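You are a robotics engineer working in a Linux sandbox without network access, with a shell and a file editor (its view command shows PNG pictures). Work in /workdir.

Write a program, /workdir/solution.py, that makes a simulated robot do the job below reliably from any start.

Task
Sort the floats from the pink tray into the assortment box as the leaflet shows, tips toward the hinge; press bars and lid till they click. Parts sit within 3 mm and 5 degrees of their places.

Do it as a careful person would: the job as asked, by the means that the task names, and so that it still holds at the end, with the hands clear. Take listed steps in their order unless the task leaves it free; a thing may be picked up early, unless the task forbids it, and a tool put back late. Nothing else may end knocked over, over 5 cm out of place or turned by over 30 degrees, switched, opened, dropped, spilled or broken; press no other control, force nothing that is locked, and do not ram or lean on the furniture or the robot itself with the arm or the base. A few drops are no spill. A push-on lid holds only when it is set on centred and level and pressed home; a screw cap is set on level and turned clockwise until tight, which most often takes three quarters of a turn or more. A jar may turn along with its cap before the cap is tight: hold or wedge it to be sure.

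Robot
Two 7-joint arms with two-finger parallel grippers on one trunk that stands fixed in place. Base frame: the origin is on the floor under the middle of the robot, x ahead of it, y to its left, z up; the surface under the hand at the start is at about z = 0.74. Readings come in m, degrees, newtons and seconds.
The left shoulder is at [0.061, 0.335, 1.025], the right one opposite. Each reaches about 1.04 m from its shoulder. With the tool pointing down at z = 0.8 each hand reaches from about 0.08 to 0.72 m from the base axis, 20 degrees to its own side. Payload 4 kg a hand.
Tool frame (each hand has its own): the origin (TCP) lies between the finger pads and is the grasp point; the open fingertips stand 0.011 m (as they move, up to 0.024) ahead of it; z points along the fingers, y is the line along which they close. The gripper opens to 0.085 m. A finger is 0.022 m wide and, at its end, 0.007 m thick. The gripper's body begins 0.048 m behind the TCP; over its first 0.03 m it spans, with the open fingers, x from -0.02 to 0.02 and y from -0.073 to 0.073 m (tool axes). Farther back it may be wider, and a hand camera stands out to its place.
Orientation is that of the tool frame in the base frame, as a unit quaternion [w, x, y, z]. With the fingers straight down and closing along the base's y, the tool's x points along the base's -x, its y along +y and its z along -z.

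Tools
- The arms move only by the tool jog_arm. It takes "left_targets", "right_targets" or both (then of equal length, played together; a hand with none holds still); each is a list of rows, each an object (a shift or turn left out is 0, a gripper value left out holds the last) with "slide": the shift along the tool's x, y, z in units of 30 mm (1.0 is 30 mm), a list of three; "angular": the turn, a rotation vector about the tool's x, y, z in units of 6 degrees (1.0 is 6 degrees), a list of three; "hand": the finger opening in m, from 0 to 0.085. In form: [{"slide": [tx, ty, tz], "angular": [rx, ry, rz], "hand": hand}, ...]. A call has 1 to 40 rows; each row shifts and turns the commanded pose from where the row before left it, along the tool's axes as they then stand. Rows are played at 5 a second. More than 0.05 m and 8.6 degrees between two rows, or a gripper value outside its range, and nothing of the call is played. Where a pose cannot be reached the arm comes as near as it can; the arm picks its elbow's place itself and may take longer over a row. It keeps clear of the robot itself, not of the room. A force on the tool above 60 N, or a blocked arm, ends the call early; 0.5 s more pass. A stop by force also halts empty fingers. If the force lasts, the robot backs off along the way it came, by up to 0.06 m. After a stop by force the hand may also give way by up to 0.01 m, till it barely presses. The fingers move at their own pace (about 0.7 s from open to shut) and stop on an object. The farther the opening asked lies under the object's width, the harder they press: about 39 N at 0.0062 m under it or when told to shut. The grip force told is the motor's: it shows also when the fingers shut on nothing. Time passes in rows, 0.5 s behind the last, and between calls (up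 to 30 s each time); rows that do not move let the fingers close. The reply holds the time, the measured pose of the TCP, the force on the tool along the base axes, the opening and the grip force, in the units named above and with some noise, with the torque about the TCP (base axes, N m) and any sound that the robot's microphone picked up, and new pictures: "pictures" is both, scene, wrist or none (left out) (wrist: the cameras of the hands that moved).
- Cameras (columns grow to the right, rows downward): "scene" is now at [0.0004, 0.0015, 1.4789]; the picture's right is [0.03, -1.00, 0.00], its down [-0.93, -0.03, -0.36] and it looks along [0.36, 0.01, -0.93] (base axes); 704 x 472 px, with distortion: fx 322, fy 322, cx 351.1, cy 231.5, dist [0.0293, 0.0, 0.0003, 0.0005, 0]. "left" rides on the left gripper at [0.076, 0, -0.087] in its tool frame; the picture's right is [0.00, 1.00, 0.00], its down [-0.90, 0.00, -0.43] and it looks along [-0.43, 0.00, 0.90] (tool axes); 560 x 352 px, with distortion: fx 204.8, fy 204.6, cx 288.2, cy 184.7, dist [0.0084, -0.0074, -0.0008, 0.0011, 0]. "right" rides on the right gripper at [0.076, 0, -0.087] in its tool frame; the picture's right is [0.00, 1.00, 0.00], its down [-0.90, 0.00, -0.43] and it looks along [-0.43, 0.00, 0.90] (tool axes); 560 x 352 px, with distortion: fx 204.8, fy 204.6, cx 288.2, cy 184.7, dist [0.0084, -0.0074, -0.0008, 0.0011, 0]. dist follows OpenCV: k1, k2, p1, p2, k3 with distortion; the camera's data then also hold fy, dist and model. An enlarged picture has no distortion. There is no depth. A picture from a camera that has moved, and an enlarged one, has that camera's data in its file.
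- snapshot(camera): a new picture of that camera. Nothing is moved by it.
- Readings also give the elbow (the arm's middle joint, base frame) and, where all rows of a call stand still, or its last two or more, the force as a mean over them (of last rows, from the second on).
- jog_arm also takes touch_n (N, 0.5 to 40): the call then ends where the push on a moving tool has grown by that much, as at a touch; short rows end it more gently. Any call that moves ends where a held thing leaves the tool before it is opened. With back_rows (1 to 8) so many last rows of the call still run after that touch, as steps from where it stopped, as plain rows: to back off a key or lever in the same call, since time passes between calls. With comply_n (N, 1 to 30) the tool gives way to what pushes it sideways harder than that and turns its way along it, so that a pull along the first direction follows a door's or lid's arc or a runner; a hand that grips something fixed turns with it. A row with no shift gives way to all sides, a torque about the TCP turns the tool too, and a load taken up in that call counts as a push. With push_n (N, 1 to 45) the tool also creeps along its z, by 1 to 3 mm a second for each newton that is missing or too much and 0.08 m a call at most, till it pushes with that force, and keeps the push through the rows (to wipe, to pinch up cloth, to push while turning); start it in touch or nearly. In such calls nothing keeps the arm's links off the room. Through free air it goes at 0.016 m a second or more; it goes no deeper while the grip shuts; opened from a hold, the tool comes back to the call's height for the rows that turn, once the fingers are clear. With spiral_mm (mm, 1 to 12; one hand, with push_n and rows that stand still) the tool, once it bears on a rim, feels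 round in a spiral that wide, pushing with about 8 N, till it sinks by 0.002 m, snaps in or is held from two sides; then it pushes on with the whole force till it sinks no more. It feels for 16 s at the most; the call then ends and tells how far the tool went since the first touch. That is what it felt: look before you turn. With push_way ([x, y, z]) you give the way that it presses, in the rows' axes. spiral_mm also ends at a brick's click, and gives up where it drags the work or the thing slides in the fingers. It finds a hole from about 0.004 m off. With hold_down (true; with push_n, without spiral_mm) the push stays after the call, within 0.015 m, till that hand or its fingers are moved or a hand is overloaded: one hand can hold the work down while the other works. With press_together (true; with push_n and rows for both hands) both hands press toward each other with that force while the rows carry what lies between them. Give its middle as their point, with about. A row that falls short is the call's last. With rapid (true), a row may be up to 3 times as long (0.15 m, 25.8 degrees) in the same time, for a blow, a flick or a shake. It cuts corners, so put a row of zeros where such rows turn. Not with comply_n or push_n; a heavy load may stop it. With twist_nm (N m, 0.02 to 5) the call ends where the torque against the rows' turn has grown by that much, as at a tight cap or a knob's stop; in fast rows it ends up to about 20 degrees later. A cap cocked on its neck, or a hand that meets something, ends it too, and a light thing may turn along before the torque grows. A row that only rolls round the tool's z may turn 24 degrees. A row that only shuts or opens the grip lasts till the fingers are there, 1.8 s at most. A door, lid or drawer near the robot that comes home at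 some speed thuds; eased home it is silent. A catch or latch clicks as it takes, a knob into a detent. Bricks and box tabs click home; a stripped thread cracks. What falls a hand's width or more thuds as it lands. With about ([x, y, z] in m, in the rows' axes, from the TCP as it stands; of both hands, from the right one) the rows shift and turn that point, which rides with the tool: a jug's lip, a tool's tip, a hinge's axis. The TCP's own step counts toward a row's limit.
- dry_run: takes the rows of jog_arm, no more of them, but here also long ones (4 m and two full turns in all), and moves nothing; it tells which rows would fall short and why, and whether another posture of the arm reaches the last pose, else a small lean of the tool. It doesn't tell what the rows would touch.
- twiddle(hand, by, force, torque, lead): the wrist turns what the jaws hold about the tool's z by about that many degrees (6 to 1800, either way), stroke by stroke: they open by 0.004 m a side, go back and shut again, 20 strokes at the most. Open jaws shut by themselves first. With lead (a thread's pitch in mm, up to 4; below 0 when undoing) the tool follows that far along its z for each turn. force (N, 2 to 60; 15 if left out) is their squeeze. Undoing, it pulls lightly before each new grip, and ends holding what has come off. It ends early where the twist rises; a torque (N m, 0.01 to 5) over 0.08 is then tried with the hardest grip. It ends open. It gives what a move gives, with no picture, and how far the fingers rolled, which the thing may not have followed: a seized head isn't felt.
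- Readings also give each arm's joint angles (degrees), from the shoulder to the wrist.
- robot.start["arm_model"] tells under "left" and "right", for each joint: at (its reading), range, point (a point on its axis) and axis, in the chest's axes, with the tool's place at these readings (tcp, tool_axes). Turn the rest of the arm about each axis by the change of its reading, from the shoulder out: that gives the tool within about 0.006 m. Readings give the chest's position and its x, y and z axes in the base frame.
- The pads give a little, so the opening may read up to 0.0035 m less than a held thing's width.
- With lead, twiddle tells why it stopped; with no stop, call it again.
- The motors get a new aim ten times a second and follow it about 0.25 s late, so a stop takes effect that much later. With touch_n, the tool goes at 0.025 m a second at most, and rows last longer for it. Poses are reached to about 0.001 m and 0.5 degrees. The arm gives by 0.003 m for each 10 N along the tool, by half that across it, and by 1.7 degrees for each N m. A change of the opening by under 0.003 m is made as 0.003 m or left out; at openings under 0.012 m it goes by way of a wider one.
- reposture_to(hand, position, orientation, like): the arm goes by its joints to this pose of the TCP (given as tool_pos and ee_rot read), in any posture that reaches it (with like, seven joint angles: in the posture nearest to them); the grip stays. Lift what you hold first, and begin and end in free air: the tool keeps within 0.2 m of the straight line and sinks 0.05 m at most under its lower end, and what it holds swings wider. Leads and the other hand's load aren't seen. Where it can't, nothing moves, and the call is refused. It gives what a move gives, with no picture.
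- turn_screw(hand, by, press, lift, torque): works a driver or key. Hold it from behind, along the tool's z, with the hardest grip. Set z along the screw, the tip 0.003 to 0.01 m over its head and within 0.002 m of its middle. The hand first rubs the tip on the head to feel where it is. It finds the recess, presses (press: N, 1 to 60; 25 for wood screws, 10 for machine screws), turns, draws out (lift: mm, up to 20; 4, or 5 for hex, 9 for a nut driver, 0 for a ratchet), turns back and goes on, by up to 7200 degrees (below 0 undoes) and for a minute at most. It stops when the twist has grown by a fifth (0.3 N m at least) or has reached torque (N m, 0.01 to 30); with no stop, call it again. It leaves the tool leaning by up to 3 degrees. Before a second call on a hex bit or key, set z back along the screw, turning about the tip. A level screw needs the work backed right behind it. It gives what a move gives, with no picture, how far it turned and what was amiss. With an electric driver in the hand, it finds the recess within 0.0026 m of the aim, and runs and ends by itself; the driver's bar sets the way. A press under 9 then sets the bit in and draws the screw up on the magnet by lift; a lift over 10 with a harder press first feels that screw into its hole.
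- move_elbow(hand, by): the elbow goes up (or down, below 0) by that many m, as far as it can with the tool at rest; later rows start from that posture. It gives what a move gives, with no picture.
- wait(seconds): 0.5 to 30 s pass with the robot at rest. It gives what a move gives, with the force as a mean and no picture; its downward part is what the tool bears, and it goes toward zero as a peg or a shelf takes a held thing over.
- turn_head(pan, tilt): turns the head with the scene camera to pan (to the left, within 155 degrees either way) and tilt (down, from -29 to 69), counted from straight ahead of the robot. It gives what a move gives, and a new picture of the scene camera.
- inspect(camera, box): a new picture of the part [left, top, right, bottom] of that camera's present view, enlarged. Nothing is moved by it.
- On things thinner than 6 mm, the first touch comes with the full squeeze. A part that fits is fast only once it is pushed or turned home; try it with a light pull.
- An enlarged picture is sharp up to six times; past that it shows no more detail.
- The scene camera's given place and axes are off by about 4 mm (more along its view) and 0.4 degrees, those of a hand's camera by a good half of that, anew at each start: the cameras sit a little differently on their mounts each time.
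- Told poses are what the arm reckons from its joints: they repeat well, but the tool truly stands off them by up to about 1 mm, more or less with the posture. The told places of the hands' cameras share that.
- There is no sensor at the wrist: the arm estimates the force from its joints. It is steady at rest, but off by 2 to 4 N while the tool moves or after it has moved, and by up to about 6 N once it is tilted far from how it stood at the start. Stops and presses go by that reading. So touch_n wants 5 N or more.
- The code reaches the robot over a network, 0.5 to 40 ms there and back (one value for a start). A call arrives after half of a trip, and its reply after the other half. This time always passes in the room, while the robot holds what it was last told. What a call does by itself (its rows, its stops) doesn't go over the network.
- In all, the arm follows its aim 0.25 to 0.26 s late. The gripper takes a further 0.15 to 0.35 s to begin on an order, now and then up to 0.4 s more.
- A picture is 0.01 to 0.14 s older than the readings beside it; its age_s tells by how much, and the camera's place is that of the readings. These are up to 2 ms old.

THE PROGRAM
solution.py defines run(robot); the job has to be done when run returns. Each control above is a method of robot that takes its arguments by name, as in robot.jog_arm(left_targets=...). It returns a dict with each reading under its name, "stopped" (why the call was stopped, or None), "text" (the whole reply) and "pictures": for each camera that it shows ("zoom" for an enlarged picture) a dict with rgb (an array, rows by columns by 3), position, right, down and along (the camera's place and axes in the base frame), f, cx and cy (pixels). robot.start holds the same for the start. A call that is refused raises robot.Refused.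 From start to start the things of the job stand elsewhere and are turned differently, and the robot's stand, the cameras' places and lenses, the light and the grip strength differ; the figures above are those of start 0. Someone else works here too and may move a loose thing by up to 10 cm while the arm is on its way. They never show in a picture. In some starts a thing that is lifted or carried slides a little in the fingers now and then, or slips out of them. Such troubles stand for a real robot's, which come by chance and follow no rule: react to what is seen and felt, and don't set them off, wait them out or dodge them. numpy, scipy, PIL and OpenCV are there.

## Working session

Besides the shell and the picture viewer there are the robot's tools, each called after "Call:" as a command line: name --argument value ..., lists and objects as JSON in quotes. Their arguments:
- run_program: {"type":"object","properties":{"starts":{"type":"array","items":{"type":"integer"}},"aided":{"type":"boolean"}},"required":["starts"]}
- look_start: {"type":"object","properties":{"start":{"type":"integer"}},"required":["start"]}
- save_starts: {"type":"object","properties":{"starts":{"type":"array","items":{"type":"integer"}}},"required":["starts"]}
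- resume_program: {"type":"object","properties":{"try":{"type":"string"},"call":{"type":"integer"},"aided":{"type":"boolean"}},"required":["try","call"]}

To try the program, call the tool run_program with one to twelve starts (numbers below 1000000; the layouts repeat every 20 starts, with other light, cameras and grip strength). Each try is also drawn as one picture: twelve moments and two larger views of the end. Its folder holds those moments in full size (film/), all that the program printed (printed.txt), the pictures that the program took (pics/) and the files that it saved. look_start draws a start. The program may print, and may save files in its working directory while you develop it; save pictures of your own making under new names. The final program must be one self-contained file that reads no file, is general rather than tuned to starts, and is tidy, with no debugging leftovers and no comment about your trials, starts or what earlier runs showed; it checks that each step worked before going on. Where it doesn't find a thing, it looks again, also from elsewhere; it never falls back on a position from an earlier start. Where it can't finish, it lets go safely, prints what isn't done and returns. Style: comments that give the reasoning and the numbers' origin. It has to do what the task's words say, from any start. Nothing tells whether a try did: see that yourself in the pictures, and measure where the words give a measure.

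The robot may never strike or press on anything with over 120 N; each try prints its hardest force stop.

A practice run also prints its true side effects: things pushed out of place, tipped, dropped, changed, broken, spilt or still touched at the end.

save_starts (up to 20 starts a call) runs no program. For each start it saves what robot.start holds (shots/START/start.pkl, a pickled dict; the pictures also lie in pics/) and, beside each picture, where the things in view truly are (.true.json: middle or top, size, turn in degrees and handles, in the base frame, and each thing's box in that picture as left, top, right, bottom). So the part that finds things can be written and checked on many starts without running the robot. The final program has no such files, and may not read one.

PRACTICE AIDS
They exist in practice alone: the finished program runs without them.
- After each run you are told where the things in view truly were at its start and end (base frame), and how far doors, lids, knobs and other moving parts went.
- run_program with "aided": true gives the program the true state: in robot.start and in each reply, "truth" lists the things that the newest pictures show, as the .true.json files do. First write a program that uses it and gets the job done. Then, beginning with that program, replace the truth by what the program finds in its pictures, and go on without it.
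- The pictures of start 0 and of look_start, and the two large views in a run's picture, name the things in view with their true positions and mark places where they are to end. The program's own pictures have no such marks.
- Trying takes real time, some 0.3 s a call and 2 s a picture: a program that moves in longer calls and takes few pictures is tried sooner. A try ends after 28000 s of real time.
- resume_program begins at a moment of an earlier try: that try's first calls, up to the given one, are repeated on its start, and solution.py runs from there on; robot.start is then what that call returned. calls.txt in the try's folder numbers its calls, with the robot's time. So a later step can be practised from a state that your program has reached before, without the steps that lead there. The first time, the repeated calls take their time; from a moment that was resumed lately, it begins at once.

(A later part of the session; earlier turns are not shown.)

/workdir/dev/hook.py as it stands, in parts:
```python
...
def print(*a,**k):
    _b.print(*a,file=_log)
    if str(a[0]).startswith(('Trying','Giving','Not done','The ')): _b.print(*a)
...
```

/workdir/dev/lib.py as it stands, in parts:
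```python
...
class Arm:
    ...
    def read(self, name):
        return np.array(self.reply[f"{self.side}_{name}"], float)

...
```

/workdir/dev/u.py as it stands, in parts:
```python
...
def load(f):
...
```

View /workdir/pics/a.png

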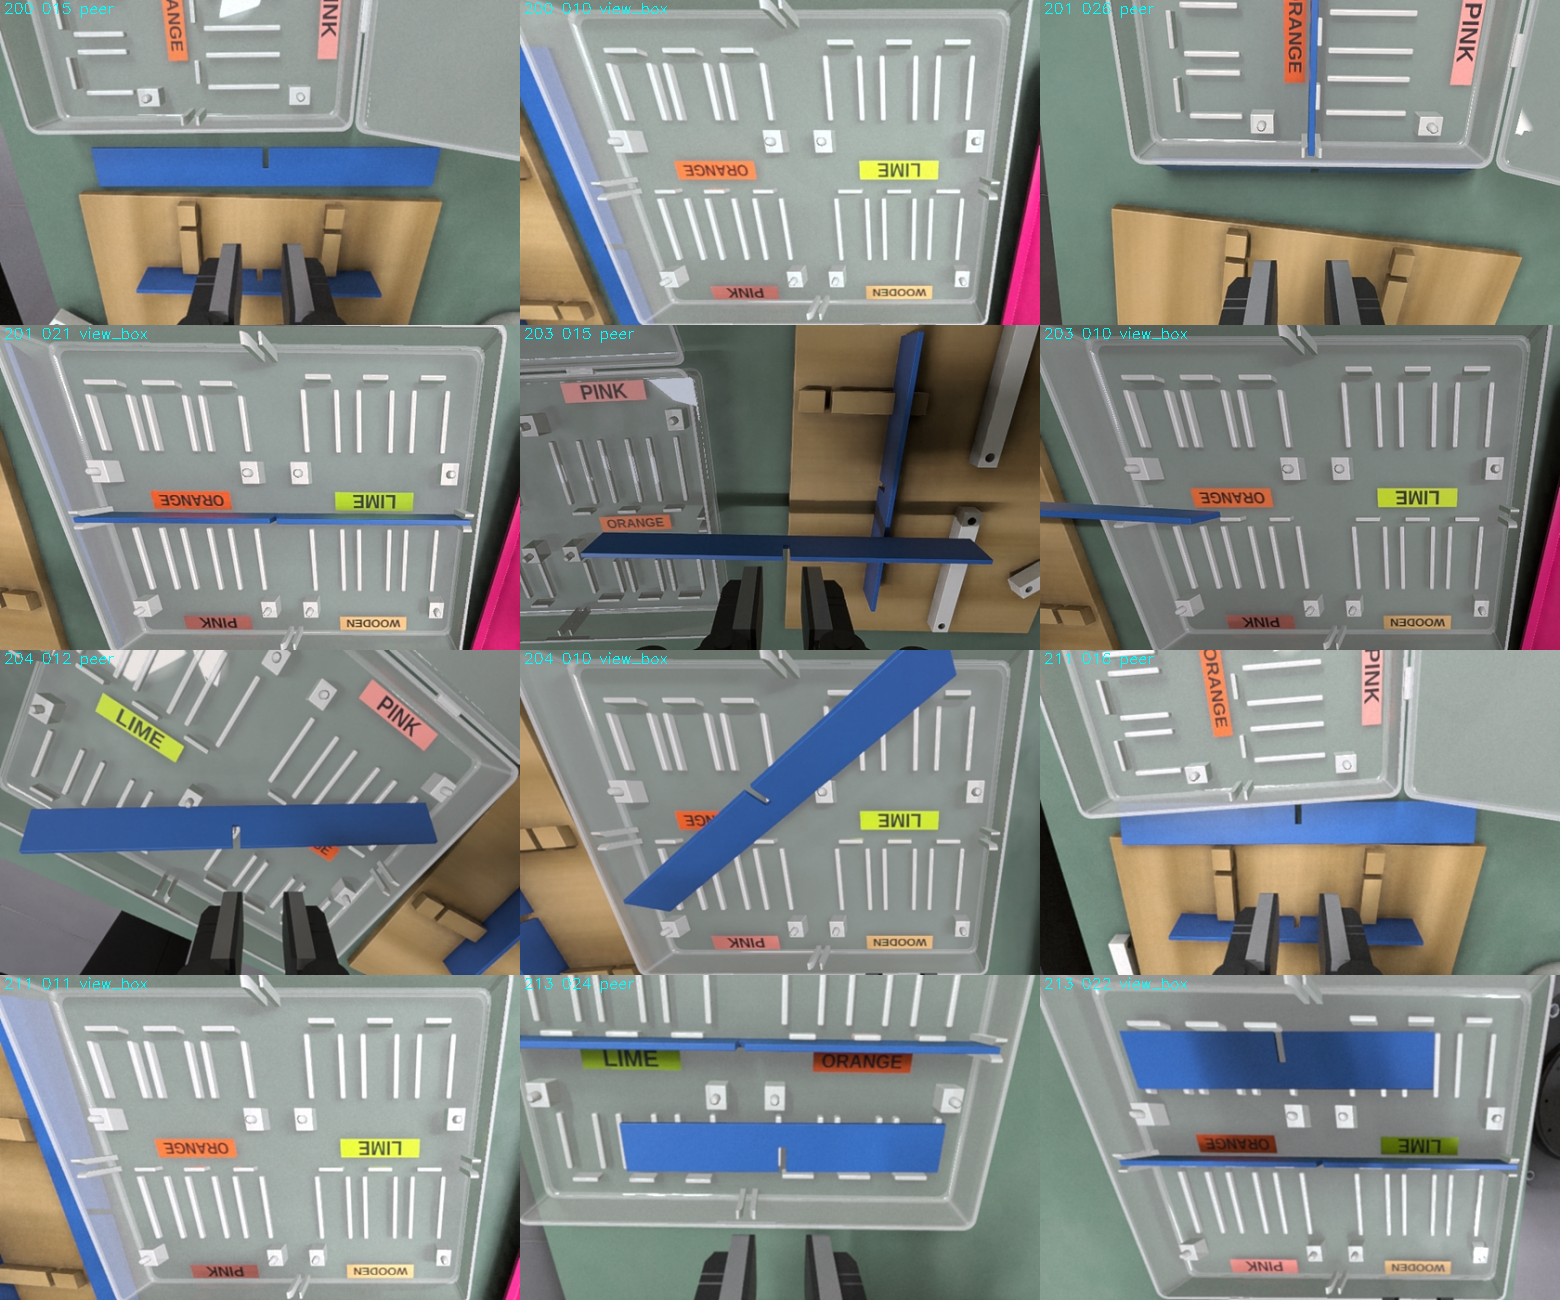

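```bash
cd /workdir && for s in 200 211; do echo "#### $s"; awk '/FORCED/{f=1} f' runs/039_start$s/log.txt | grep -E "grasp|dragplan|touch_n|push_n|Trying|fit pick long.*d \(-?0.0 " | cut -c1-150 | head -48; done
```

```text
#### 200
Trying again: forced drop.
  grasp ('(38.0 0.0 22.8|180.0 0.0 0.0)', 30, True, np.float64(30.3))
  fit pick long divider* (423.7 -54.5 741.3|-0.2 -2.2 -178.6) 0.99 d (-0.0 0.1 -0.0|-0.0 0.0 0.0) err [-0.3 -0.5  0.3] 0
   jog#42 r 15 {'touch_n': 6} t82 [385.6 -55.9 771. ] y-179 w29.9 g0 F [-0.6  0.2  1.7] j [ 30  40 -14 124] stopped in row 13 (right hand): touch 
   jog#45 r 11 {'touch_n': 6} t84 [386.  -55.5 770.9] y-179 w29.9 g0 F [-1.3  0.1  0.5] j [ 30  40 -14 124] stopped in row 3 (right hand): touch 
Trying again: the fingers have not caught the long divider.
  grasp ('(56.0 0.0 22.8|180.0 0.0 0.0)', 30, True, np.float64(29.7))
  fit pick long divider* (423.6 -54.7 740.8|-0.0 -0.6 -178.6) 1.00 d (-0.0 0.2 0.0|-0.0 0.0 -0.1) err [-0.4 -0.7 -0.2] 0
   jog#68 r 15 {'touch_n': 6} t119 [367.5 -56.4 778.8] y-179 w30.7 g0 F [ 1.4 -0.8  0.7] j [ 23  41 -26 112] stopped in row 10 (right hand): touch 
   jog#71 r 17 {'touch_n': 6} t122 [368.5 -56.4 778.6] y-179 w30.7 g0 F [-0.2  0.5  1.7] j [ 23  40 -26 111] stopped in row 4 (right hand): touch 
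Trying again: the fingers have not caught the long divider.
  grasp ('(38.0 0.0 22.8|180.0 0.0 0.0)', 30, True, np.float64(39.9))
  fit pick long divider* (423.6 -54.6 740.7|0.2 -2.2 -178.6) 1.00 d (0.0 0.1 0.0|-0.0 0.0 -0.0) err [-0.4 -0.6 -0.3] 0
   jog#100 r 15 {'touch_n': 6} t170 [384.5 -56.2 770.6] y-178 w30.7 g0 F [-0.9 -1.7  0.4] j [ 29  40 -16 122] stopped in row 12 (right hand): touch 
   jog#103 r 11 {'touch_n': 6} t173 [384.2 -56.3 770.9] y-178 w31.2 g0 F [ 0.1 -0.8  2.1] j [ 29  40 -16 122] stopped in row 5 (right hand): touch 
Trying again: the fingers have not caught the long divider.
  grasp ('(74.0 0.0 22.8|180.0 0.0 0.0)', 30, True, np.float64(37.2))
  fit pick long divider* (424.1 -54.5 741.1|0.0 1.9 -178.6) 0.99 d (-0.0 -0.1 0.0|-0.0 0.0 0.0) err [ 0.1 -0.5  0.1] 0
   jog#137 r 15 {'touch_n': 6} t233 [348.6 -55.5 765.6] y-179 w29.9 g0 F [ 0.6 -2.2  1.3] j [ 13  47 -44  89] stopped in row 14 (right hand): touch 
   jog#140 r 8 {'touch_n': 6} t236 [349.8 -55.5 765.6] y-179 w29.9 g0 F [-1.1 -1.5  0.6] j [ 13  47 -44  89] stopped in row 5 (right hand): touch 
Trying again: the fingers have not caught the long divider.
  grasp ('(56.0 0.0 22.8|180.0 0.0 0.0)', 30, True, np.float64(33.0))
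  fit pick long divider* (423.6 -54.3 741.2|0.2 -1.0 -178.8) 0.97 d (0.0 0.0 0.0|-0.0 -0.0 -0.1) err [-1.4 -0.3  0.2] 0
   jog#167 r 15 {'touch_n': 6} t277 [368.8 -54.9 774.1] y-179 w29.9 g0 F [ 0.7 -0.9  0.7] j [ 28  40 -18 118] stopped in row 11 (right hand): touch 
   jog#170 r 13 {'touch_n': 6} t280 [368.8 -54.8 774. ] y-179 w29.9 g0 F [-1.3 -1.7  0.8] j [ 28  40 -19 118] stopped in row 3 (right hand): touch 
Trying again: the fingers have not caught the long divider.
  grasp ('(74.0 0.0 22.8|180.0 0.0 0.0)', 30, True, np.float64(50.3))
  fit pick long divider* (423.7 -54.4 740.7|0.1 2.1 -178.9) 0.98 d (0.0 0.0 0.0|-0.0 0.0 -0.0) err [-1.3 -0.4 -0.3] 0
   jog#211 r 15 {'touch_n': 6} t349 [350.1 -56.5 771.1] y-179 w29.9 g0 F [-0.9 -0.6  1.2] j [ 10  48 -48  88] stopped in row 11 (right hand): touch 
   jog#214 r 12 {'touch_n': 6} t352 [349.9 -56.2 770.9] y-179 w29.9 g0 F [0.1 0.4 1.4] j [ 11  48 -47  87] stopped in row 5 (right hand): touch 
Trying again: the fingers have not caught the long divider.
  grasp ('(38.0 0.0 22.8|180.0 0.0 0.0)', 30, True, np.float64(39.6))
  fit pick long divider* (423.9 -54.3 741.2|0.0 -2.1 -178.8) 1.00 d (-0.0 0.2 -0.0|0.0 0.0 -0.1) err [-1.1 -0.3  0.2] 0
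   jog#258 r 15 {'touch_n': 6} t417 [385.1 -53.3 765.2] y-179 w29.9 g0 F [-1.3 -2.5  0.3] j [ 20  44 -30 108] stopped in row 15 (right hand): touch 
   jog#261 r 7 {'touch_n': 6} t420 [384.6 -53.2 765.3] y-179 w29.9 g0 F [-0.4 -1.   0.6] j [ 20  44 -29 108] stopped in row 6 (right hand): touch 
Trying again: the fingers have not caught the long divider.
  grasp None
  dragplan ('(424.0 -55.6 767.7|128.4 -126.1 -0.0)', array([-12. ,  -0.2,   0. ]))
   jog#317 r 21 {'touch_n': 6} t502 [424.4 -54.7 766.5] y-89 w0.0 g20 F [ 0.3 -0.7  1.3] j [  47   42   16 -108] stopped in row 21 (right hand): touch
   jog#318 r 3 {'push_n': 6, 'comply_n': 15} t503 [414.3 -54.1 766.6] y-89 w0.0 g20 F [ 2.9 -3.2  4.7] j [  48   41   16 -109]  
Trying again: there was no room to take the long divider.
  grasp ('(-38.0 -0.0 22.8|0.0 180.0 0.0)', 30, True, np.float64(6.9))
  fit pick long divider* (414.7 -54.7 741.1|-0.2 -2.4 -178.9) 0.97 d (-0.0 0.1 0.0|-0.0 -0.0 0.1) err [-0.3  0.3  0.1] 0
   jog#375 r 15 {'touch_n': 6} t590 [454.2 -52.5 765.4] y1 w29.9 g0 F [-1.6 -1.6  0.6] j [ 42  44  11 -22] stopped in row 15 (right hand): touch 
   jog#378 r 8 {'touch_n': 6} t594 [453.1 -53.1 765.5] y1 w29.9 g0 F [-0.5 -2.1  1. ] j [ 42  44  11 -22] stopped in row 6 (right hand): touch 
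Trying again: the fingers have not caught the long divider.
#### 211
Trying again: forced drop.
  grasp None
  dragplan None
Trying again: there was no room to take the long divider.
  grasp None
  dragplan None
Trying again: there was no room to take the long divider.
  grasp None
  dragplan None
Trying again: there was no room to take the long divider.
  grasp None
  dragplan None
Trying again: there was no room to take the long divider.
  grasp None
  dragplan ('(415.7 -61.2 772.1|129.4 -125.1 -0.0)', array([-79.9,   4.2,   0. ]))
   jog#116 r 20 {'touch_n': 6} t249 [415.7 -60.7 773.8] y-88 w0.0 g25 F [ 0.5 -0.5 -1.3] j [ 63  46  40 -86] stopped in row 19 (right hand): touch 
   jog#117 r 21 {'push_n': 6, 'comply_n': 15} t254 [338.8 -56.5 771.2] y-88 w0.0 g26 F [2.9 1.6 4.4] j [ 71  41  39 -88]  thud
Trying again: there was no room to take the long divider.
  grasp None
  dragplan ('(314.7 -67.7 771.3|130.7 -123.8 -0.0)', array([-25. ,  -1.4,   0. ]))
   jog#131 r 21 {'touch_n': 6} t290 [315.6 -66.3 773.8] y-87 w0.0 g26 F [ 0.2  1.1 -1.9] j [ 74  40  41 -84] stopped in row 21 (right hand): touch 
   jog#132 r 7 {'push_n': 6, 'comply_n': 15} t292 [292.4 -67.1 772.9] y-87 w0.0 g26 F [1.4 0.8 5.8] j [ 77  39  41 -85]  
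Trying again: there was no room to take the long divider.
  grasp ('(74.0 0.0 22.8|180.0 0.0 0.0)', 39, True, 8.0)
  fit pick long divider* (292.8 -69.4 746.5|0.6 -23.8 -174.5) 0.92 d (-0.0 -0.2 0.0|-0.0 -0.0 -0.0) err [-0.2 -0.4  1.5] -0
   jog#147 r 15 {'touch_n': 6} t325 [218.9 -69.2 768.3] y-176 w38.7 g0 F [ 0.6 -0.1 -2.2] j [58 38 -9 98] stopped in row 15 (right hand): touch 
   jog#150 r 6 {'touch_n': 6} t329 [218.6 -68.4 767.9] y-176 w30.1 g0 F [-0.9  0.2 -2. ] j [58 38 -9 98] stopped in row 5 (right hand): touch 
Trying again: the fingers have not caught the long divider.
  grasp ('(74.0 0.0 22.8|180.0 0.0 0.0)', 39, True, np.float64(23.0))
   jog#171 r 14 {'touch_n': 6} t371 [219.1 -72.5 767.9] y-176 w38.7 g0 F [ 0.8  1.  -2.3] j [ 22  50 -57  60] stopped in row 13 (right hand): touch 
   jog#174 r 7 {'touch_n': 6} t374 [219.5 -72.3 769.4] y-176 w30.1 g0 F [ 0.2 -0.4 -1.7] j [ 22  50 -57  60] stopped in row 4 (right hand): touch 
Trying again: the fingers have not caught the long divider.
  grasp ('(74.0 0.0 22.8|180.0 0.0 0.0)', 39, True, np.float64(38.0))
  fit pick long divider* (293.0 -68.9 742.0|-0.7 -0.0 -176.2) 0.88 d (-0.0 -0.1 0.0|0.0 -0.0 0.1) err [-0.   0.1  1. ] -0
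   jog#204 r 15 {'touch_n': 6} t426 [218.3 -73.3 770.5] y-176 w39.1 g0 F [ 0.5 -1.7 -1.2] j [ 39  34 -23  88] stopped in row 12 (right hand): touch 
   jog#207 r 10 {'touch_n': 6} t429 [218.8 -73.1 771.3] y-176 w30.1 g0 F [ 0.4  2.  -1.2] j [ 39  34 -23  88] stopped in row 3 (right hand): touch 
Trying again: the fingers have not caught the long divider.
```

```bash
cd /workdir && for s in 204 213 201; do echo "#### $s"; python3 - <<E
import re
log=open('runs/039_start$s/log.txt').read(); log=log[log.rfind('FORCED'):]
L=[l[:160] for l in log.split('\n') if re.search(r'grasp|dragplan|touch_n|push_n|Trying|fit pick|_peer|_pick',l) or ('seen +' in l and 'divider' in l) or re.search(r'jog#\d+ . 1 ',l)]
print('\n'.join(L[:26]))
E
done
```

```text
#### 204
Trying again: forced drop.
   seen + long divider* (463.7 -9.6 735.4|-3.0 -14.4 118.6) 0.78 err [  0.7 -16.6 -30.6] -0
  view v012_peer
   seen + long divider* (453.1 8.9 749.7|5.6 -1.3 119.4) 0.77 err [ -9.9   1.9 -16.3] -1
  grasp ('(-38.0 -0.0 22.8|0.0 180.0 0.0)', 39, True, 1.0)
  view v013_pick
  fit pick long divider* (456.0 9.4 756.0|5.2 -1.1 119.4) 0.54 d (-0.6 -2.7 6.5|0.0 0.3 0.1) err [ -7.    2.4 -10. ] -1
  fit pick long divider* (456.1 9.4 756.0|5.2 -1.1 119.4) 0.37 d (-0.0 -0.1 0.0|0.0 -0.0 -0.0) err [ -6.9   2.4 -10. ] -1
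Trying again: the long divider is no longer where it was.
   jog#40 r 1  t80 [476.3 -28.4 812.9] y-60 w38.7 g0 F [ 0.2 -1.8 -0.9] j [ 38  42   8 -83]  
   seen + long divider* (463.8 -10.0 735.7|-2.8 -14.4 118.6) 0.80 err [  0.8 -17.  -30.3] -0
  view v016_peer
   seen + long divider* (452.3 9.7 748.6|5.2 -0.7 119.6) 0.80 err [-10.7   2.7 -17.4] -0
  grasp ('(-38.0 -0.0 22.8|0.0 180.0 0.0)', 39, True, 1.0)
  view v017_pick
  fit pick long divider* (456.4 8.9 755.9|5.4 -1.0 119.5) 0.52 d (-2.3 -2.9 7.5|-0.1 -0.3 -0.1) err [ -6.6   1.9 -10.1] -1
  fit pick long divider* (456.4 8.8 755.8|5.4 -1.0 119.5) 0.37 d (-0.1 -0.0 0.0|-0.0 -0.0 -0.0) err [ -6.6   1.8 -10.2] -1
Trying again: the long divider is no longer where it was.
   jog#53 r 1  t107 [474.3 -26.4 813.8] y-60 w38.7 g0 F [-0.5 -1.4 -1.4] j [ 45  43  19 -76]  
   seen + long divider* (464.0 -10.2 735.4|-3.1 -14.5 118.6) 0.77 err [  1.  -17.2 -30.6] -0
  view v020_peer
   seen + long divider* (458.5 9.0 762.1|-0.9 -12.4 118.6) 0.76 err [-4.5  2.  -3.9] -1
  grasp ('(38.0 0.0 22.8|180.0 0.0 0.0)', 39, True, 0.0)
  view v021_pick
  fit pick long divider* (459.6 5.7 760.3|0.9 -13.3 117.7) 0.41 d (-3.5 0.9 -1.4|0.0 -1.6 -1.0) err [-3.4 -1.3 -5.7] -1
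  fit pick long divider* (457.1 4.3 759.8|0.7 -13.4 118.8) 0.45 d (-0.1 2.9 0.0|-0.0 0.0 1.1) err [-5.9 -2.7 -6.2] -0
#### 213
Trying again: forced drop.
   seen + short divider* (500.5 -3.8 749.6|-0.4 -1.2 178.2) 1.00 err [-0.5  0.2 -1.4] 0
   seen + short divider* (500.8 -3.9 750.1|0.5 -0.3 178.2) 1.00 err [-0.2  0.1 -0.9] 0
  view v024_peer
   seen + short divider* (501.4 -4.2 750.3|2.0 1.3 177.8) 1.00 err [ 0.4 -0.2 -0.7] -0
  grasp ('(-38.0 -0.0 22.8|0.0 180.0 0.0)', 39, True, 1.0)
  view v025_pick
  fit pick short divider* (500.8 -4.1 750.2|0.3 1.2 178.2) 0.96 d (0.6 -0.0 -0.1|-0.0 1.1 0.4) err [-0.2 -0.1 -0.8] 0
  fit pick short divider* (500.8 -4.1 750.2|0.3 1.2 178.2) 0.96 d (-0.0 -0.0 0.0|-0.0 -0.0 0.0) err [-0.2 -0.1 -0.8] 0
   jog#118 r 14 {'touch_n': 6} t236 [537.9  -4.4 765.5] y-2 w38.7 g0 F [-0.5  0.4  0.6] j [ 35  53   3 -32]  
   jog#119 r 1  t238 [538.   -4.6 765.8] y-2 w34.1 g30 F [-0.2 -1.3  1.4] j [ 36  53   4 -32]  
   jog#120 r 1  t239 [537.8  -4.3 765.8] y-2 w34.1 g30 F [-0.5 -0.7  2. ] j [ 36  53   4 -32]  
   jog#121 r 1  t240 [537.5  -4.  765.8] y-1 w38.4 g0 F [-1.2  1.   1.6] j [ 36  53   3 -32]  
Trying again: the fingers have not caught the short divider.
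   jog#123 r 1  t242 [538.   -5.  813.8] y-1 w38.4 g0 F [-0.5  0.3 -0.8] j [ 35  49   4 -32]  
   seen + short divider* (500.2 -3.3 749.3|-0.9 -1.2 178.6) 0.98 err [-0.8 -0.3 -1.7] 1
   seen + short divider* (500.4 -3.1 749.9|0.9 -0.0 178.4) 1.00 err [-0.6 -0.1 -1.1] 0
   seen + short divider* (504.4 -3.0 745.6|-0.9 -5.3 178.7) 1.00 err [ 3.4  0.  -5.4] 1
   seen + short divider* (495.5 -3.0 758.4|0.8 -0.3 178.9) 1.00 err [-5.5 -0.   7.4] 1
  view v031_peer
   seen + short divider* (500.4 -3.2 750.5|1.4 -1.1 178.7) 1.00 err [-0.6 -0.2 -0.5] 1
  grasp ('(56.0 0.0 22.8|180.0 0.0 0.0)', 39, True, np.float64(4.0))
  view v032_pick
  fit pick short divider* (500.0 -3.3 750.5|0.1 -1.0 178.4) 0.95 d (0.4 0.0 -0.1|0.1 0.9 -0.3) err [-1.  -0.3 -0.5] 0
  fit pick short divider* (500.0 -3.3 750.5|0.1 -1.0 178.4) 0.95 d (0.0 0.1 0.0|-0.0 0.0 0.0) err [-1.  -0.3 -0.5] 0
   jog#143 r 15 {'touch_n': 6} t285 [445.3  -2.5 774.2] y178 w38.4 g0 F [-0.6 -0.3  1.5] j [ 16  53 -40 104] stopped in row 15 (right hand): touch 
#### 201
Trying again: forced drop.
   seen + short divider (507.8 -84.9 759.2|0.6 -0.0 -172.2) 0.53 err [ 0.8 -0.9  6.2] -0
   seen + short divider (499.7 -85.7 758.1|0.6 -0.0 -172.2) 0.57 err [-7.3 -1.7  5.1] -0
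  view v026_peer
  view v027_peer
  view v028_peer
  view v029_peer
  view v030_peer
  view v031_peer
  view v032_peer
  view v033_peer
  view v034_peer
   seen + short divider* (496.6 -75.8 726.4|6.3 -34.5 -170.6) 0.84 err [-10.4   8.2 -26.6] -1
  view v035_peer
  view v036_peer
  view v037_peer
Trying again: no loose short divider is to be seen.
   seen + short divider (508.4 -85.0 758.6|0.3 -0.0 -172.2) 0.56 err [ 1.4 -1.   5.6] -0
   seen + short divider (498.8 -85.7 757.8|0.4 -0.0 -172.1) 0.57 err [-8.2 -1.7  4.8] -0
  view v043_peer
   seen + short divider* (506.0 -77.8 737.8|3.1 -28.5 -170.7) 0.83 err [ -1.    6.2 -15.2] -1
  grasp None
  dragplan None
Trying again: there was no room to take the short divider.
   seen + short divider (502.0 -85.8 758.3|0.2 -0.0 -172.2) 0.54 err [-5.  -1.8  5.3] -0
   seen + short divider (501.0 -85.8 758.2|0.6 -0.0 -172.2) 0.60 err [-6.  -1.8  5.2] -0
```

```bash
cd /workdir && grep -l "divider has slipped" runs/*/printed.txt runs/*/log.txt 2>/dev/null | sed 's/\/[a-z]*.txt//' | sort -u | tr '\n' ' '; echo; for r in $(grep -l "divider has slipped" runs/*/log.txt); do echo "## $r"; grep -B4 "divider has slipped" $r | grep -E "jog|slipped" | cut -c1-60,100-220 ; done | head -120
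```

```text
runs/028_start11 runs/028_start2 runs/029_start11 runs/029_start2 runs/031_start119 runs/036_start210 runs/036_start211 runs/036_start216 runs/036_start219 runs/038_start210 runs/039_start202 
## runs/028_start11/log.txt
   jog#131 r 40  t264 [ 395.7 -500.  1030.4] y76 w24.0 g0 F 
Trying again: the long divider has slipped from the fingers.
## runs/028_start2/log.txt
   jog#117 r 14 {'touch_n': 6} t229 [506.3 154.4 776. ] y38 ]  
   jog#118 r 1  t231 [506.2 154.4 775.9] y38 w27.1 g17 F [0.
   jog#119 r 1  t231 [506.2 154.4 775.9] y38 w26.9 g17 F [0.
   jog#120 r 5  t233 [507.1 154.1 811.6] y38 w23.3 g0 F [-0. row 5 (right hand): the held thing left the tool; the commanded pose is now the measured one 
Trying again: the long divider has slipped from the fingers.
   jog#202 r 1  t390 [406.9  47.6 815.8] y-173 w21.1 g0 F [0 in row 1 (right hand): the held thing left the tool; the commanded pose is now the measured one 
Trying again: the short divider has slipped from the fingers
   jog#262 r 1  t525 [403.6 127.7 815.4] y-164 w26.9 g21 F [
   jog#263 r 40  t526 [405.4 122.9 815.9] y-171 w21.1 g0 F [pped in row 2 (right hand): the held thing left the tool; the commanded pose is now the measured one 
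Trying again: the short divider has slipped from the fingers
   jog#296 r 40  t608 [ 411.  -507.4 1034.9] y81 w24.0 g0 F 
Trying again: the short divider has slipped from the fingers
   jog#420 l 6  t852 [295.2 583.2 914.4] y-154 w22.3 g0 F [ stopped in row 5 (left hand): the held thing left the tool; the commanded pose is now the measured one thud
Trying again: the short divider has slipped from the fingers
## runs/029_start11/log.txt
   jog#125 r 12 {'touch_n': 6} t268 [ 388.2 -135.2  787.3] y 37 -26 120]  
   jog#126 r 1  t269 [ 388.2 -135.2  787.3] y180 w2.7 g36 F 
   jog#127 r 1  t270 [ 388.2 -135.3  787.3] y180 w2.7 g35 F 
   jog#128 r 5  t271 [ 388.3 -135.   819.6] y180 w0.0 g33 F opped in row 5 (right hand): the held thing left the tool; the commanded pose is now the measured one 
Trying again: the short divider has slipped from the fingers
## runs/029_start2/log.txt
   jog#93 r 1  t184 [410.2 109.4 834.2] y164 w26.9 g17 F [-2
   jog#94 r 40  t188 [433.7   7.  843.2] y52 w23.3 g0 F [-0. row 18 (right hand): the held thing left the tool; the commanded pose is now the measured one 
Trying again: the long divider has slipped from the fingers.
## runs/031_start119/log.txt
   jog#31 r 3 {'touch_n': 6} t60 [497.4  39.  816.3] y17 w2. -11]  
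   jog#32 r 2  t61 [497.  39. 817.] y17 w2.8 g24 F [ 0.3 -0.
   jog#33 r 2  t62 [496.9  39.  816.8] y17 w2.8 g24 F [ 0.3 
   jog#34 r 24 {'touch_n': 6} t65 [496.4  38.3 796. ] y17 w08 -10] stopped in row 14 (right hand): the held thing left the tool; the commanded pose is now the measured one 
Trying again: the long divider has slipped from the fingers.
## runs/038_start210/log.txt
   jog#75 l 3 {'touch_n': 6} t145 [485.8   6.3 817.6] y-5 w224]  
   jog#76 l 2  t146 [485.9   5.2 818.6] y-5 w2.7 g28 F [0.3 
   jog#77 l 2  t147 [485.8   5.2 818.6] y-5 w2.7 g27 F [0.4 
   jog#78 l 24 {'touch_n': 6} t149 [485.3   5.3 803.4] y-5 w13 -22] stopped in row 10 (left hand): the held thing left the tool; the commanded pose is now the measured one 
Trying again: the long divider has slipped from the fingers.
## runs/039_start202/log.txt
   jog#26 r 12 {'touch_n': 6} t56 [441.9 -95.7 786.8] y-180 -45 108]  
   jog#27 r 1  t58 [441.9 -95.7 786.9] y-180 w2.8 g29 F [ 0.
   jog#28 r 1  t58 [441.9 -95.7 786.9] y-180 w2.8 g29 F [ 0.
   jog#29 r 5  t60 [442.3 -95.1 820.7] y-180 w0.0 g24 F [ 0.d in row 5 (right hand): the held thing left the tool; the commanded pose is now the measured one 
Trying again: the long divider has slipped from the fingers.
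```

```bash
cd /workdir && cat src/20_view.py src/30_fit.py src/35_colour.py
```

```text
# ---------------------------------------------------------------- pictures

class View:
    """A picture with the pose and lens of its camera."""

    def __init__(self, picture, gains=1.0):
        u, _, v = np.linalg.svd(np.array([picture[k] for k in ("right", "down", "along")], float).T)
        self.pose = Pose(picture["position"], u @ v)
        self.rgb = np.float32(picture["rgb"])
        self.tone(gains)
        self.focal = np.array([picture["f"], picture.get("fy", picture["f"])])
        self.centre = np.array([picture["cx"], picture["cy"]]) - 0.5  # told from a pixel's corner
        self.size = np.array(self.rgb.shape[1::-1])

    def project(self, points, pose=None):
        """Pixels of base-frame points. Only enlarged pictures are measured: they have no distortion."""
        q = (pose or self.pose).inv()(points)
        return q[..., :2] / np.maximum(q[..., 2:], MM) * self.focal + self.centre

    def shows(self, points):
        pixels = self.project(points)
        return ((pixels > 1) & (pixels < self.size - 2)).all(-1)

    def sample(self, points):
        """Colours where a grid of points appears; black outside the picture."""
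        return self.at(self.project(points))

    def at(self, pixels):
        if not pixels.size:
            return np.zeros((*pixels.shape[:2], 3))
        return cv2.remap(self.rgb, np.clip(pixels, -9, 9999).astype(np.float32), None, cv2.INTER_LINEAR)

    def tone(self, gains):
        """Scales the colours, but not where they are burnt out: there they have no cast."""
        self.rgb *= gains ** (1 - (self.rgb / 255) ** 6)

    def balance(self, points, tint):
        """Takes out the colour cast, given the true tint of most of a grid of points; returns the gains."""
        gains = tint / np.median(unit(self.sample(points) + 1), (0, 1))
        gains = np.clip(gains / gains.mean(), 0.85, 1.15)
        self.tone(gains)
        return gains

    def window(self, points, pose):
        """The part of the picture that holds these points with the camera at pose."""
        pixels = self.project(points, pose)
        low = np.clip(pixels.min(0) - 3, 0, self.size - 40)
        high = np.clip(pixels.max(0) + 3, low + 40, self.size)
        return [int(v) for v in (*low, *high)]


def corners(half_x, half_y, heights=(0,)):
    return np.array([(i * half_x, j * half_y, z) for z in heights for i, j in ((-1, -1), (1, -1), (1, 1), (-1, 1))])


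def wall(outline, heights):
    """Points 4 mm apart round a closed outline, repeated at each of the heights above it."""
    ring = [np.linspace(a, b, int(norm(b - a) / (4 * MM)) + 1, endpoint=False)
            for a, b in zip(outline, np.roll(outline, -1, 0))]
    return np.concatenate([np.concatenate(ring) + z * Z for z in heights])


# ---------------------------------------------------------------- fitting outlines

class Outline:
    """Points along a thing's edges, in its own frame, with the edge's direction and the way out."""

    def __init__(self, points, along, outward):
        self.points, self.along, self.outward = (np.array(a, float) for a in (points, along, outward))

    def __add__(self, other):
        return Outline(np.r_[self.points, other.points], np.r_[self.along, other.along],
                       np.r_[self.outward, other.outward])

    def __getitem__(self, chosen):
        return Outline(self.points[chosen], self.along[chosen], self.outward[chosen])

    def placed(self, pose):
        return Outline(pose(self.points), self.along @ pose.R.T, self.outward @ pose.R.T)


def segment(a, b, outward, spacing=2 * MM):
    """A straight edge; its last 1.5 mm at each end are left out, as corners are blurred."""
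    a, b = np.array(a, float), np.array(b, float)
    along, count = unit(b - a), int(np.clip(norm(b - a) / spacing, 6, 24))
    trim = min(1.5 * MM, 0.3 * norm(b - a))
    return Outline(np.linspace(a + trim * along, b - trim * along, count), [along] * count, [outward] * count)


def joined(outlines):
    return sum(outlines[1:], outlines[0])


def rectangle(centre, half_x, half_y, spacing=2 * MM):
    c = centre + corners(half_x, half_y)
    return joined([segment(c[i], c[(i + 1) % 4], out, spacing) for i, out in enumerate((-Y, X, Y, -X))])


def hole(centre, radius):
    inward = np.array([rot(a * Z)[:, 0] for a in range(0, 360, 20)])
    return Outline(centre - radius * inward, np.cross(Z, inward), inward)


def find_edges(view, pose, outline, measure, reach):
    """Searches across each outline point, reach metres either way, for the steepest fall of measure.

    Returns which points had one, their pixels and the picture directions searched.
    """
    edge = outline.placed(pose)
    pixels = view.project(edge.points)
    along = unit(view.project(edge.points + 0.1 * MM * edge.along) - pixels + 1e-9)
    across = along[:, ::-1] * (1, -1)
    across *= np.sign(((view.project(edge.points + 0.1 * MM * edge.outward) - pixels) * across).sum(1))[:, None]
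    span = reach * view.focal[0] / norm(edge.points - view.pose.p) + 2
    offsets = np.linspace(-1, 1, 49) * span[:, None]
    probes = pixels[:, None] + offsets[..., None] * across[:, None]
    profile = measure(view.at(probes))
    fall = -gaussian_filter1d(profile, 1.5, axis=1, order=1, mode="nearest")
    rows, peak = np.arange(len(fall)), fall[:, 1:-1].argmax(1) + 1
    before, top, after = (fall[rows, peak + k] for k in (-1, 0, 1))
    shift = offsets[rows, peak] + span / 24 * np.clip((before - after) / (2 * (before + after) - 4 * top - 1e-9), -1, 1)
    found = pixels + shift[:, None] * across
    sides = measure(view.at(found[:, None] + np.array([-2.5, 2.5])[:, None] * across[:, None]))
    inside = ((probes > 0) & (probes < view.size - 1)).all((1, 2))
    return inside & (sides[:, 0] - sides[:, 1] > 1) & (peak > 1) & (peak < 47), found, across


def nudged(pose, change):
    """pose shifted (mm) and turned (degrees) in its own axes."""
    return pose @ Pose(change[:3] * MM, rot(change[3:]))


def fit_outline(views, guess, outlines, spread, reaches):
    """Moves guess until the thing's edges lie on those in the views; returns it and each outline's share that do.

    outlines(eye, reach) gives (outline, measure) pairs for a camera at eye in the thing's frame. spread
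    tells how far guess may be off (mm and degrees, in its own axes). Hidden edges drop out as outliers.
    """
    spread, change = np.array(spread, float), np.zeros(6)
    for reach in reaches:
        pose, matches = nudged(guess, change * spread), []
        for view in views:
            pairs = outlines(pose.inv()(view.pose.p), reach)
            found = [find_edges(view, pose, outline, measure, reach * MM) for outline, measure in pairs]
            good, pixels, across = map(np.concatenate, zip(*found))
            # Matches count in full up to a fifth of the reach, and always up to 0.4 pixels.
            scale = max(0.4, 0.2 * reach * MM * view.focal[0] / norm(pose.p - view.pose.p))
            points = np.concatenate([outline.points for outline, _ in pairs])
            groups = np.concatenate([[k] * len(outline.points) for k, (outline, _) in enumerate(pairs)])
            matches.append((view, points, pixels, across * good[:, None] / scale, good, groups))

        def misses(trial):
            moved = nudged(guess, trial * spread)
            return np.concatenate([((v.project(moved(p)) - q) * n).sum(1) for v, p, q, n, *_ in matches])

        for leniency in (3, 2, 1.5, 1, 1, 1, 1):
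            miss = misses(change)
            slope = np.array([(misses(change + 1e-3 * e) - miss) / 1e-3 for e in np.eye(6)])
            weighted = slope / (1 + (miss / leniency) ** 2) ** 1.5
            change -= np.linalg.solve(weighted @ slope.T + np.eye(6), weighted @ miss + change)
    good, groups = (np.concatenate([match[k] for match in matches]) for k in (-2, -1))
    fitting = good & (np.abs(misses(change)) < 2)
    shares = np.array([fitting[groups == k].sum() / max(1, np.sum(groups == k)) for k in range(len(pairs))])
    return nudged(guess, change * spread), shares


# Measures for find_edges, scaled so that a fall of 1 stands clear of the pictures' grain.
def colourfulness(rgb):
    return np.ptp(rgb, axis=-1) / 14


def richness(rgb):
    """Colourfulness for the shade, where a coloured thing is mainly darker than a white ground."""
    return (rgb.max(-1) - 1.4 * rgb.min(-1)) / 18


def brightness(rgb):
    return rgb.min(-1) / 14


def darkness(rgb):
    return -rgb.max(-1) / 25


def blueness(rgb):
    return (rgb[..., 2] - rgb[..., :2].max(-1)) / (rgb.max(-1) + 25) / 0.12


def bright_blueness(rgb):
    return (rgb[..., 2] - rgb[..., 0]).clip(0) / 25


def sameness(rgb):
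    """For a thing that may be brighter or darker than its ground: likeness to the innermost sample."""
    return -norm(rgb - rgb[:, :1]) / 16


# ---------------------------------------------------------------- finding things by colour

def ramp(value, zero, one):
    return np.clip((value - zero) / (one - zero), 0, 1)


def colours(rgb):
    """How well each pixel fits each named colour, 0 to 1. The bands are wide, as light and cast vary."""
    hue, strength, value = cv2.split(cv2.cvtColor(rgb / 255, cv2.COLOR_RGB2HSV))
    lit = ramp(strength * value, 0.03, 0.08)

    def band(middle, half, least):
        return ramp(np.abs(wrap(hue - middle)), half + 4, half - 4) * ramp(strength, least - 0.08, least + 0.08) * lit

    return {"red": band(6, 19, 0.3), "yellow": band(66, 21, 0.3), "tan": band(34, 22, 0.17),
            "blue": band(224, 16, 0.28), "magenta": band(328, 18, 0.45),
            "white": ramp(strength, 0.28, 0.16) * ramp(value, 0.45, 0.65),
            "glare": ramp(strength, 0.38, 0.22) * ramp(value, 0.9, 0.97),
            "black": ramp(value, 0.48, 0.32) * ramp(strength * value, 0.24, 0.14)}


class Plan:
    """A view laid flat on a level plane round centre, with cells of the given size."""

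    def __init__(self, view, centre, half, cell):
        self.cell, self.origin = cell, centre - (*half, 0)
        i, j = np.mgrid[:int(2 * half[0] / cell), :int(2 * half[1] / cell)]
        self.points = self.origin + np.stack([i, j, 0 * i], -1) * cell
        self.rgb = view.sample(self.points)
        self.maps = colours(self.rgb)

    def disc(self, diameter):
        return cv2.getStructuringElement(cv2.MORPH_ELLIPSE, (int(diameter / self.cell) | 1,) * 2)

    def contours(self, mask, least):
        """The outlines of the mask's patches that are at least so many cells round."""
        found = cv2.findContours(mask, cv2.RETR_EXTERNAL, cv2.CHAIN_APPROX_NONE)[0]
        return [self.points[c[:, 0, 1], c[:, 0, 0]] for c in found if len(c) >= least]

    def streaks(self, mask, width):
        """Pose and length of the straight bands up to that width; a patch may be two that cross."""
        def fullest(across):
            order = np.sort(across)
            first = order[np.argmax(np.searchsorted(order, order + width) - np.arange(len(order)))]
            return (across >= first) & (across < first + width)

        count, labels = cv2.connectedComponents(mask)
        for label in range(1, count):
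            patch = rest = self.points[labels == label]
            for _ in range(2):
                if len(rest) * self.cell ** 2 > 0.5 * width ** 2:
                    band = max((fullest(rest @ rot(yaw * Z)[:, 1]) for yaw in range(0, 180, 3)), key=np.sum)
                    axes = level(rest[band].mean(0), heading(np.linalg.eigh(np.cov(rest[band].T))[1][:, -1]))
                    x, y, _ = axes.inv()(patch).T
                    x, rest = np.r_[0, x[np.abs(y) < width / 6]], rest[~band]
                    yield axes @ Pose((x.min() + x.max()) / 2 * X), np.ptp(x)

    def rectangles(self, colour):
        """Pose (x along the longer side) and size of the rectangle round each large patch of a colour."""
        mask = cv2.morphologyEx(np.uint8(self.maps[colour] > 0.3), cv2.MORPH_OPEN, self.disc(6 * MM))
        for points in self.contours(cv2.morphologyEx(mask, cv2.MORPH_CLOSE, self.disc(0.03)), 0.7 / self.cell):
            middle, size, angle = cv2.minAreaRect(np.float32(points[:, :2]))
            yield level((*middle, self.origin[2]), wrap(angle + 90 * (size[0] < size[1]), 180)), np.sort(size)[::-1]

    def match(self, pattern, yaws, least, apart, most=8):
        """Level poses where a pattern of (x, y, map, weight) scores best; its first point must be in view."""
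        xy, weights = np.array([p[:2] for p in pattern]), np.array([p[3] for p in pattern], float)
        weights /= weights[weights > 0].sum()
        pad = int(2 * norm(xy).max() / self.cell) + 2
        maps = {name: np.pad(self.maps[name], pad) for name in {p[2] for p in pattern}}
        rows, columns = np.nonzero(maps[pattern[0][2]] > 0.4)
        scores = np.zeros((len(yaws), len(rows)), np.float32)
        for score, yaw in zip(scores, yaws):
            steps = np.rint((xy - xy[0]) @ rot(yaw * Z)[:2, :2].T / self.cell).astype(int)
            for (i, j), point, weight in zip(steps, pattern, weights):
                score += weight * maps[point[2]][rows + i, columns + j]
        best, found = scores.max(0), []
        while len(found) < most and best.max(initial=0) > least:
            k = best.argmax()
            anchor = level(self.points[rows[k] - pad, columns[k] - pad], yaws[scores[:, k].argmax()])
            found.append(anchor @ Pose((*-xy[0], 0)))
            best[np.hypot(rows - rows[k], columns - columns[k]) * self.cell < apart] = 0
        return found
```

```bash
cd /workdir && head -c 900 runs/036_start210/calls.txt; echo; for s in 210 211 216 219; do echo "## $s"; grep -n -B2 "left the tool" runs/036_start$s/calls.txt | cut -c1-170 | head -24; done
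```

```text
1 1.6 s move_elbow
2 4.3 s jog_arm
3 4.3 s inspect
4 5.7 s move_elbow
5 9.0 s jog_arm
6 9.1 s inspect
7 10.2 s turn_head
8 10.3 s inspect
9 10.3 s inspect
10 10.3 s inspect
11 17.6 s jog_arm
12 17.6 s inspect
13 26.6 s jog_arm
14 30.6 s jog_arm
15 30.6 s inspect
16 31.8 s jog_arm
17 35.4 s jog_arm
18 38.3 s jog_arm
19 38.3 s inspect
20 42.4 s jog_arm
21 42.5 s inspect
22 45.4 s jog_arm
23 46.6 s jog_arm
24 47.3 s jog_arm
25 48.8 s jog_arm
26 49.6 s jog_arm
27 51.7 s jog_arm
28 51.7 s inspect
29 51.8 s inspect
30 52.5 s jog_arm
31 53.7 s jog_arm
32 54.6 s jog_arm
33 55.5 s jog_arm
34 60.4 s jog_arm
35 61.5 s jog_arm
36 63.9 s jog_arm
37 65.2 s jog_arm
38 66.7 s jog_arm
39 67.8 s jog_arm
40 71.6 s jog_arm
41 73.3 s jog_arm
42 75.2 s jog_arm
43 76.2 s jog_arm
44 79.6 s jog_arm
45 79.7 s inspect
46 83.6 s jog_arm
47 83.6 s inspect
48 86.6 s jog_arm
49 87.7 s jog_arm
50 88.4 s jog_arm
51 90.0
## 210
## 211
## 216
## 219
```

```bash
cd /workdir && python3 - <<'E'
import json,glob,numpy as np
for s in range(20):
    f=glob.glob(f'shots/{s}/**/*scene*.true.json',recursive=True)
    if not f: continue
    d=json.load(open(f[0])); d=d if isinstance(d,list) else d.get('things',d)
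    if s==0: print([(q['name'],q.get('size')) for q in d])
    o=[]
    for q in d:
        if any(k in q['name'] for k in ('box','tray','rack','board','tub','leaflet','long')) and 'lid' not in q['name']:
            c=q.get('centre') or q.get('top'); o.append('%s %.0f %.0f %.0f'%(q['name'].split()[-1][:5],c[0]*1000,c[1]*1000,q['yaw']))
    print(s,' | '.join(o))
E
```

```text
[('assortment box', [0.237, 0.178, 0.034]), ('big wooden float', [0.065, 0.015, 0.015]), ('big wooden float', [0.065, 0.015, 0.015]), ('big wooden float', [0.065, 0.015, 0.015]), ('big pink float', [0.064, 0.012, 0.012]), ('big pink float', [0.064, 0.012, 0.012]), ('big pink float', [0.064, 0.012, 0.012]), ('big lime float', [0.051, 0.013, 0.013]), ('big lime float', [0.051, 0.013, 0.013]), ('big lime float', [0.051, 0.013, 0.013]), ('big orange float', [0.046, 0.017, 0.017]), ('big orange float', [0.046, 0.017, 0.017]), ('big orange float', [0.046, 0.017, 0.017]), ('long divider', [0.229, 0.003, 0.027]), ('short divider', [0.169, 0.003, 0.027]), ('keeper bar', [0.1, 0.012, 0.012])]
0 box 377 94 -88 | divid 422 -95 0
1 box 488 40 -82 | divid 518 -147 1
2 box 472 110 9 | divid 472 -95 0
3 box 392 93 -86 | divid 422 -95 0
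4 box 483 20 -94 | divid 522 -145 0
5 box 433 43 -91 | divid 472 -145 0
6 box 439 11 -7 | divid 422 -145 0
7 box 502 29 -84 | divid 522 -145 0
8 box 419 -30 -91 | divid 472 -195 0
9 box 477 37 -87 | divid 521 -140 0
10 box 456 7 -5 | divid 472 -195 0
11 box 326 73 -84 | divid 372 -95 0
12 box 453 -1 -88 | divid 472 -195 0
13 box 485 49 -2 | divid 522 -145 0
14 box 331 45 -89 | divid 372 -145 0
15 box 536 -12 -17 | divid 522 -195 0
16 box 430 29 -83 | divid 472 -145 0
17 box 451 44 -87 | divid 472 -145 0
18 box 361 -6 -89 | divid 420 -191 1
19 box 468 29 17 | divid 476 -138 -3
```

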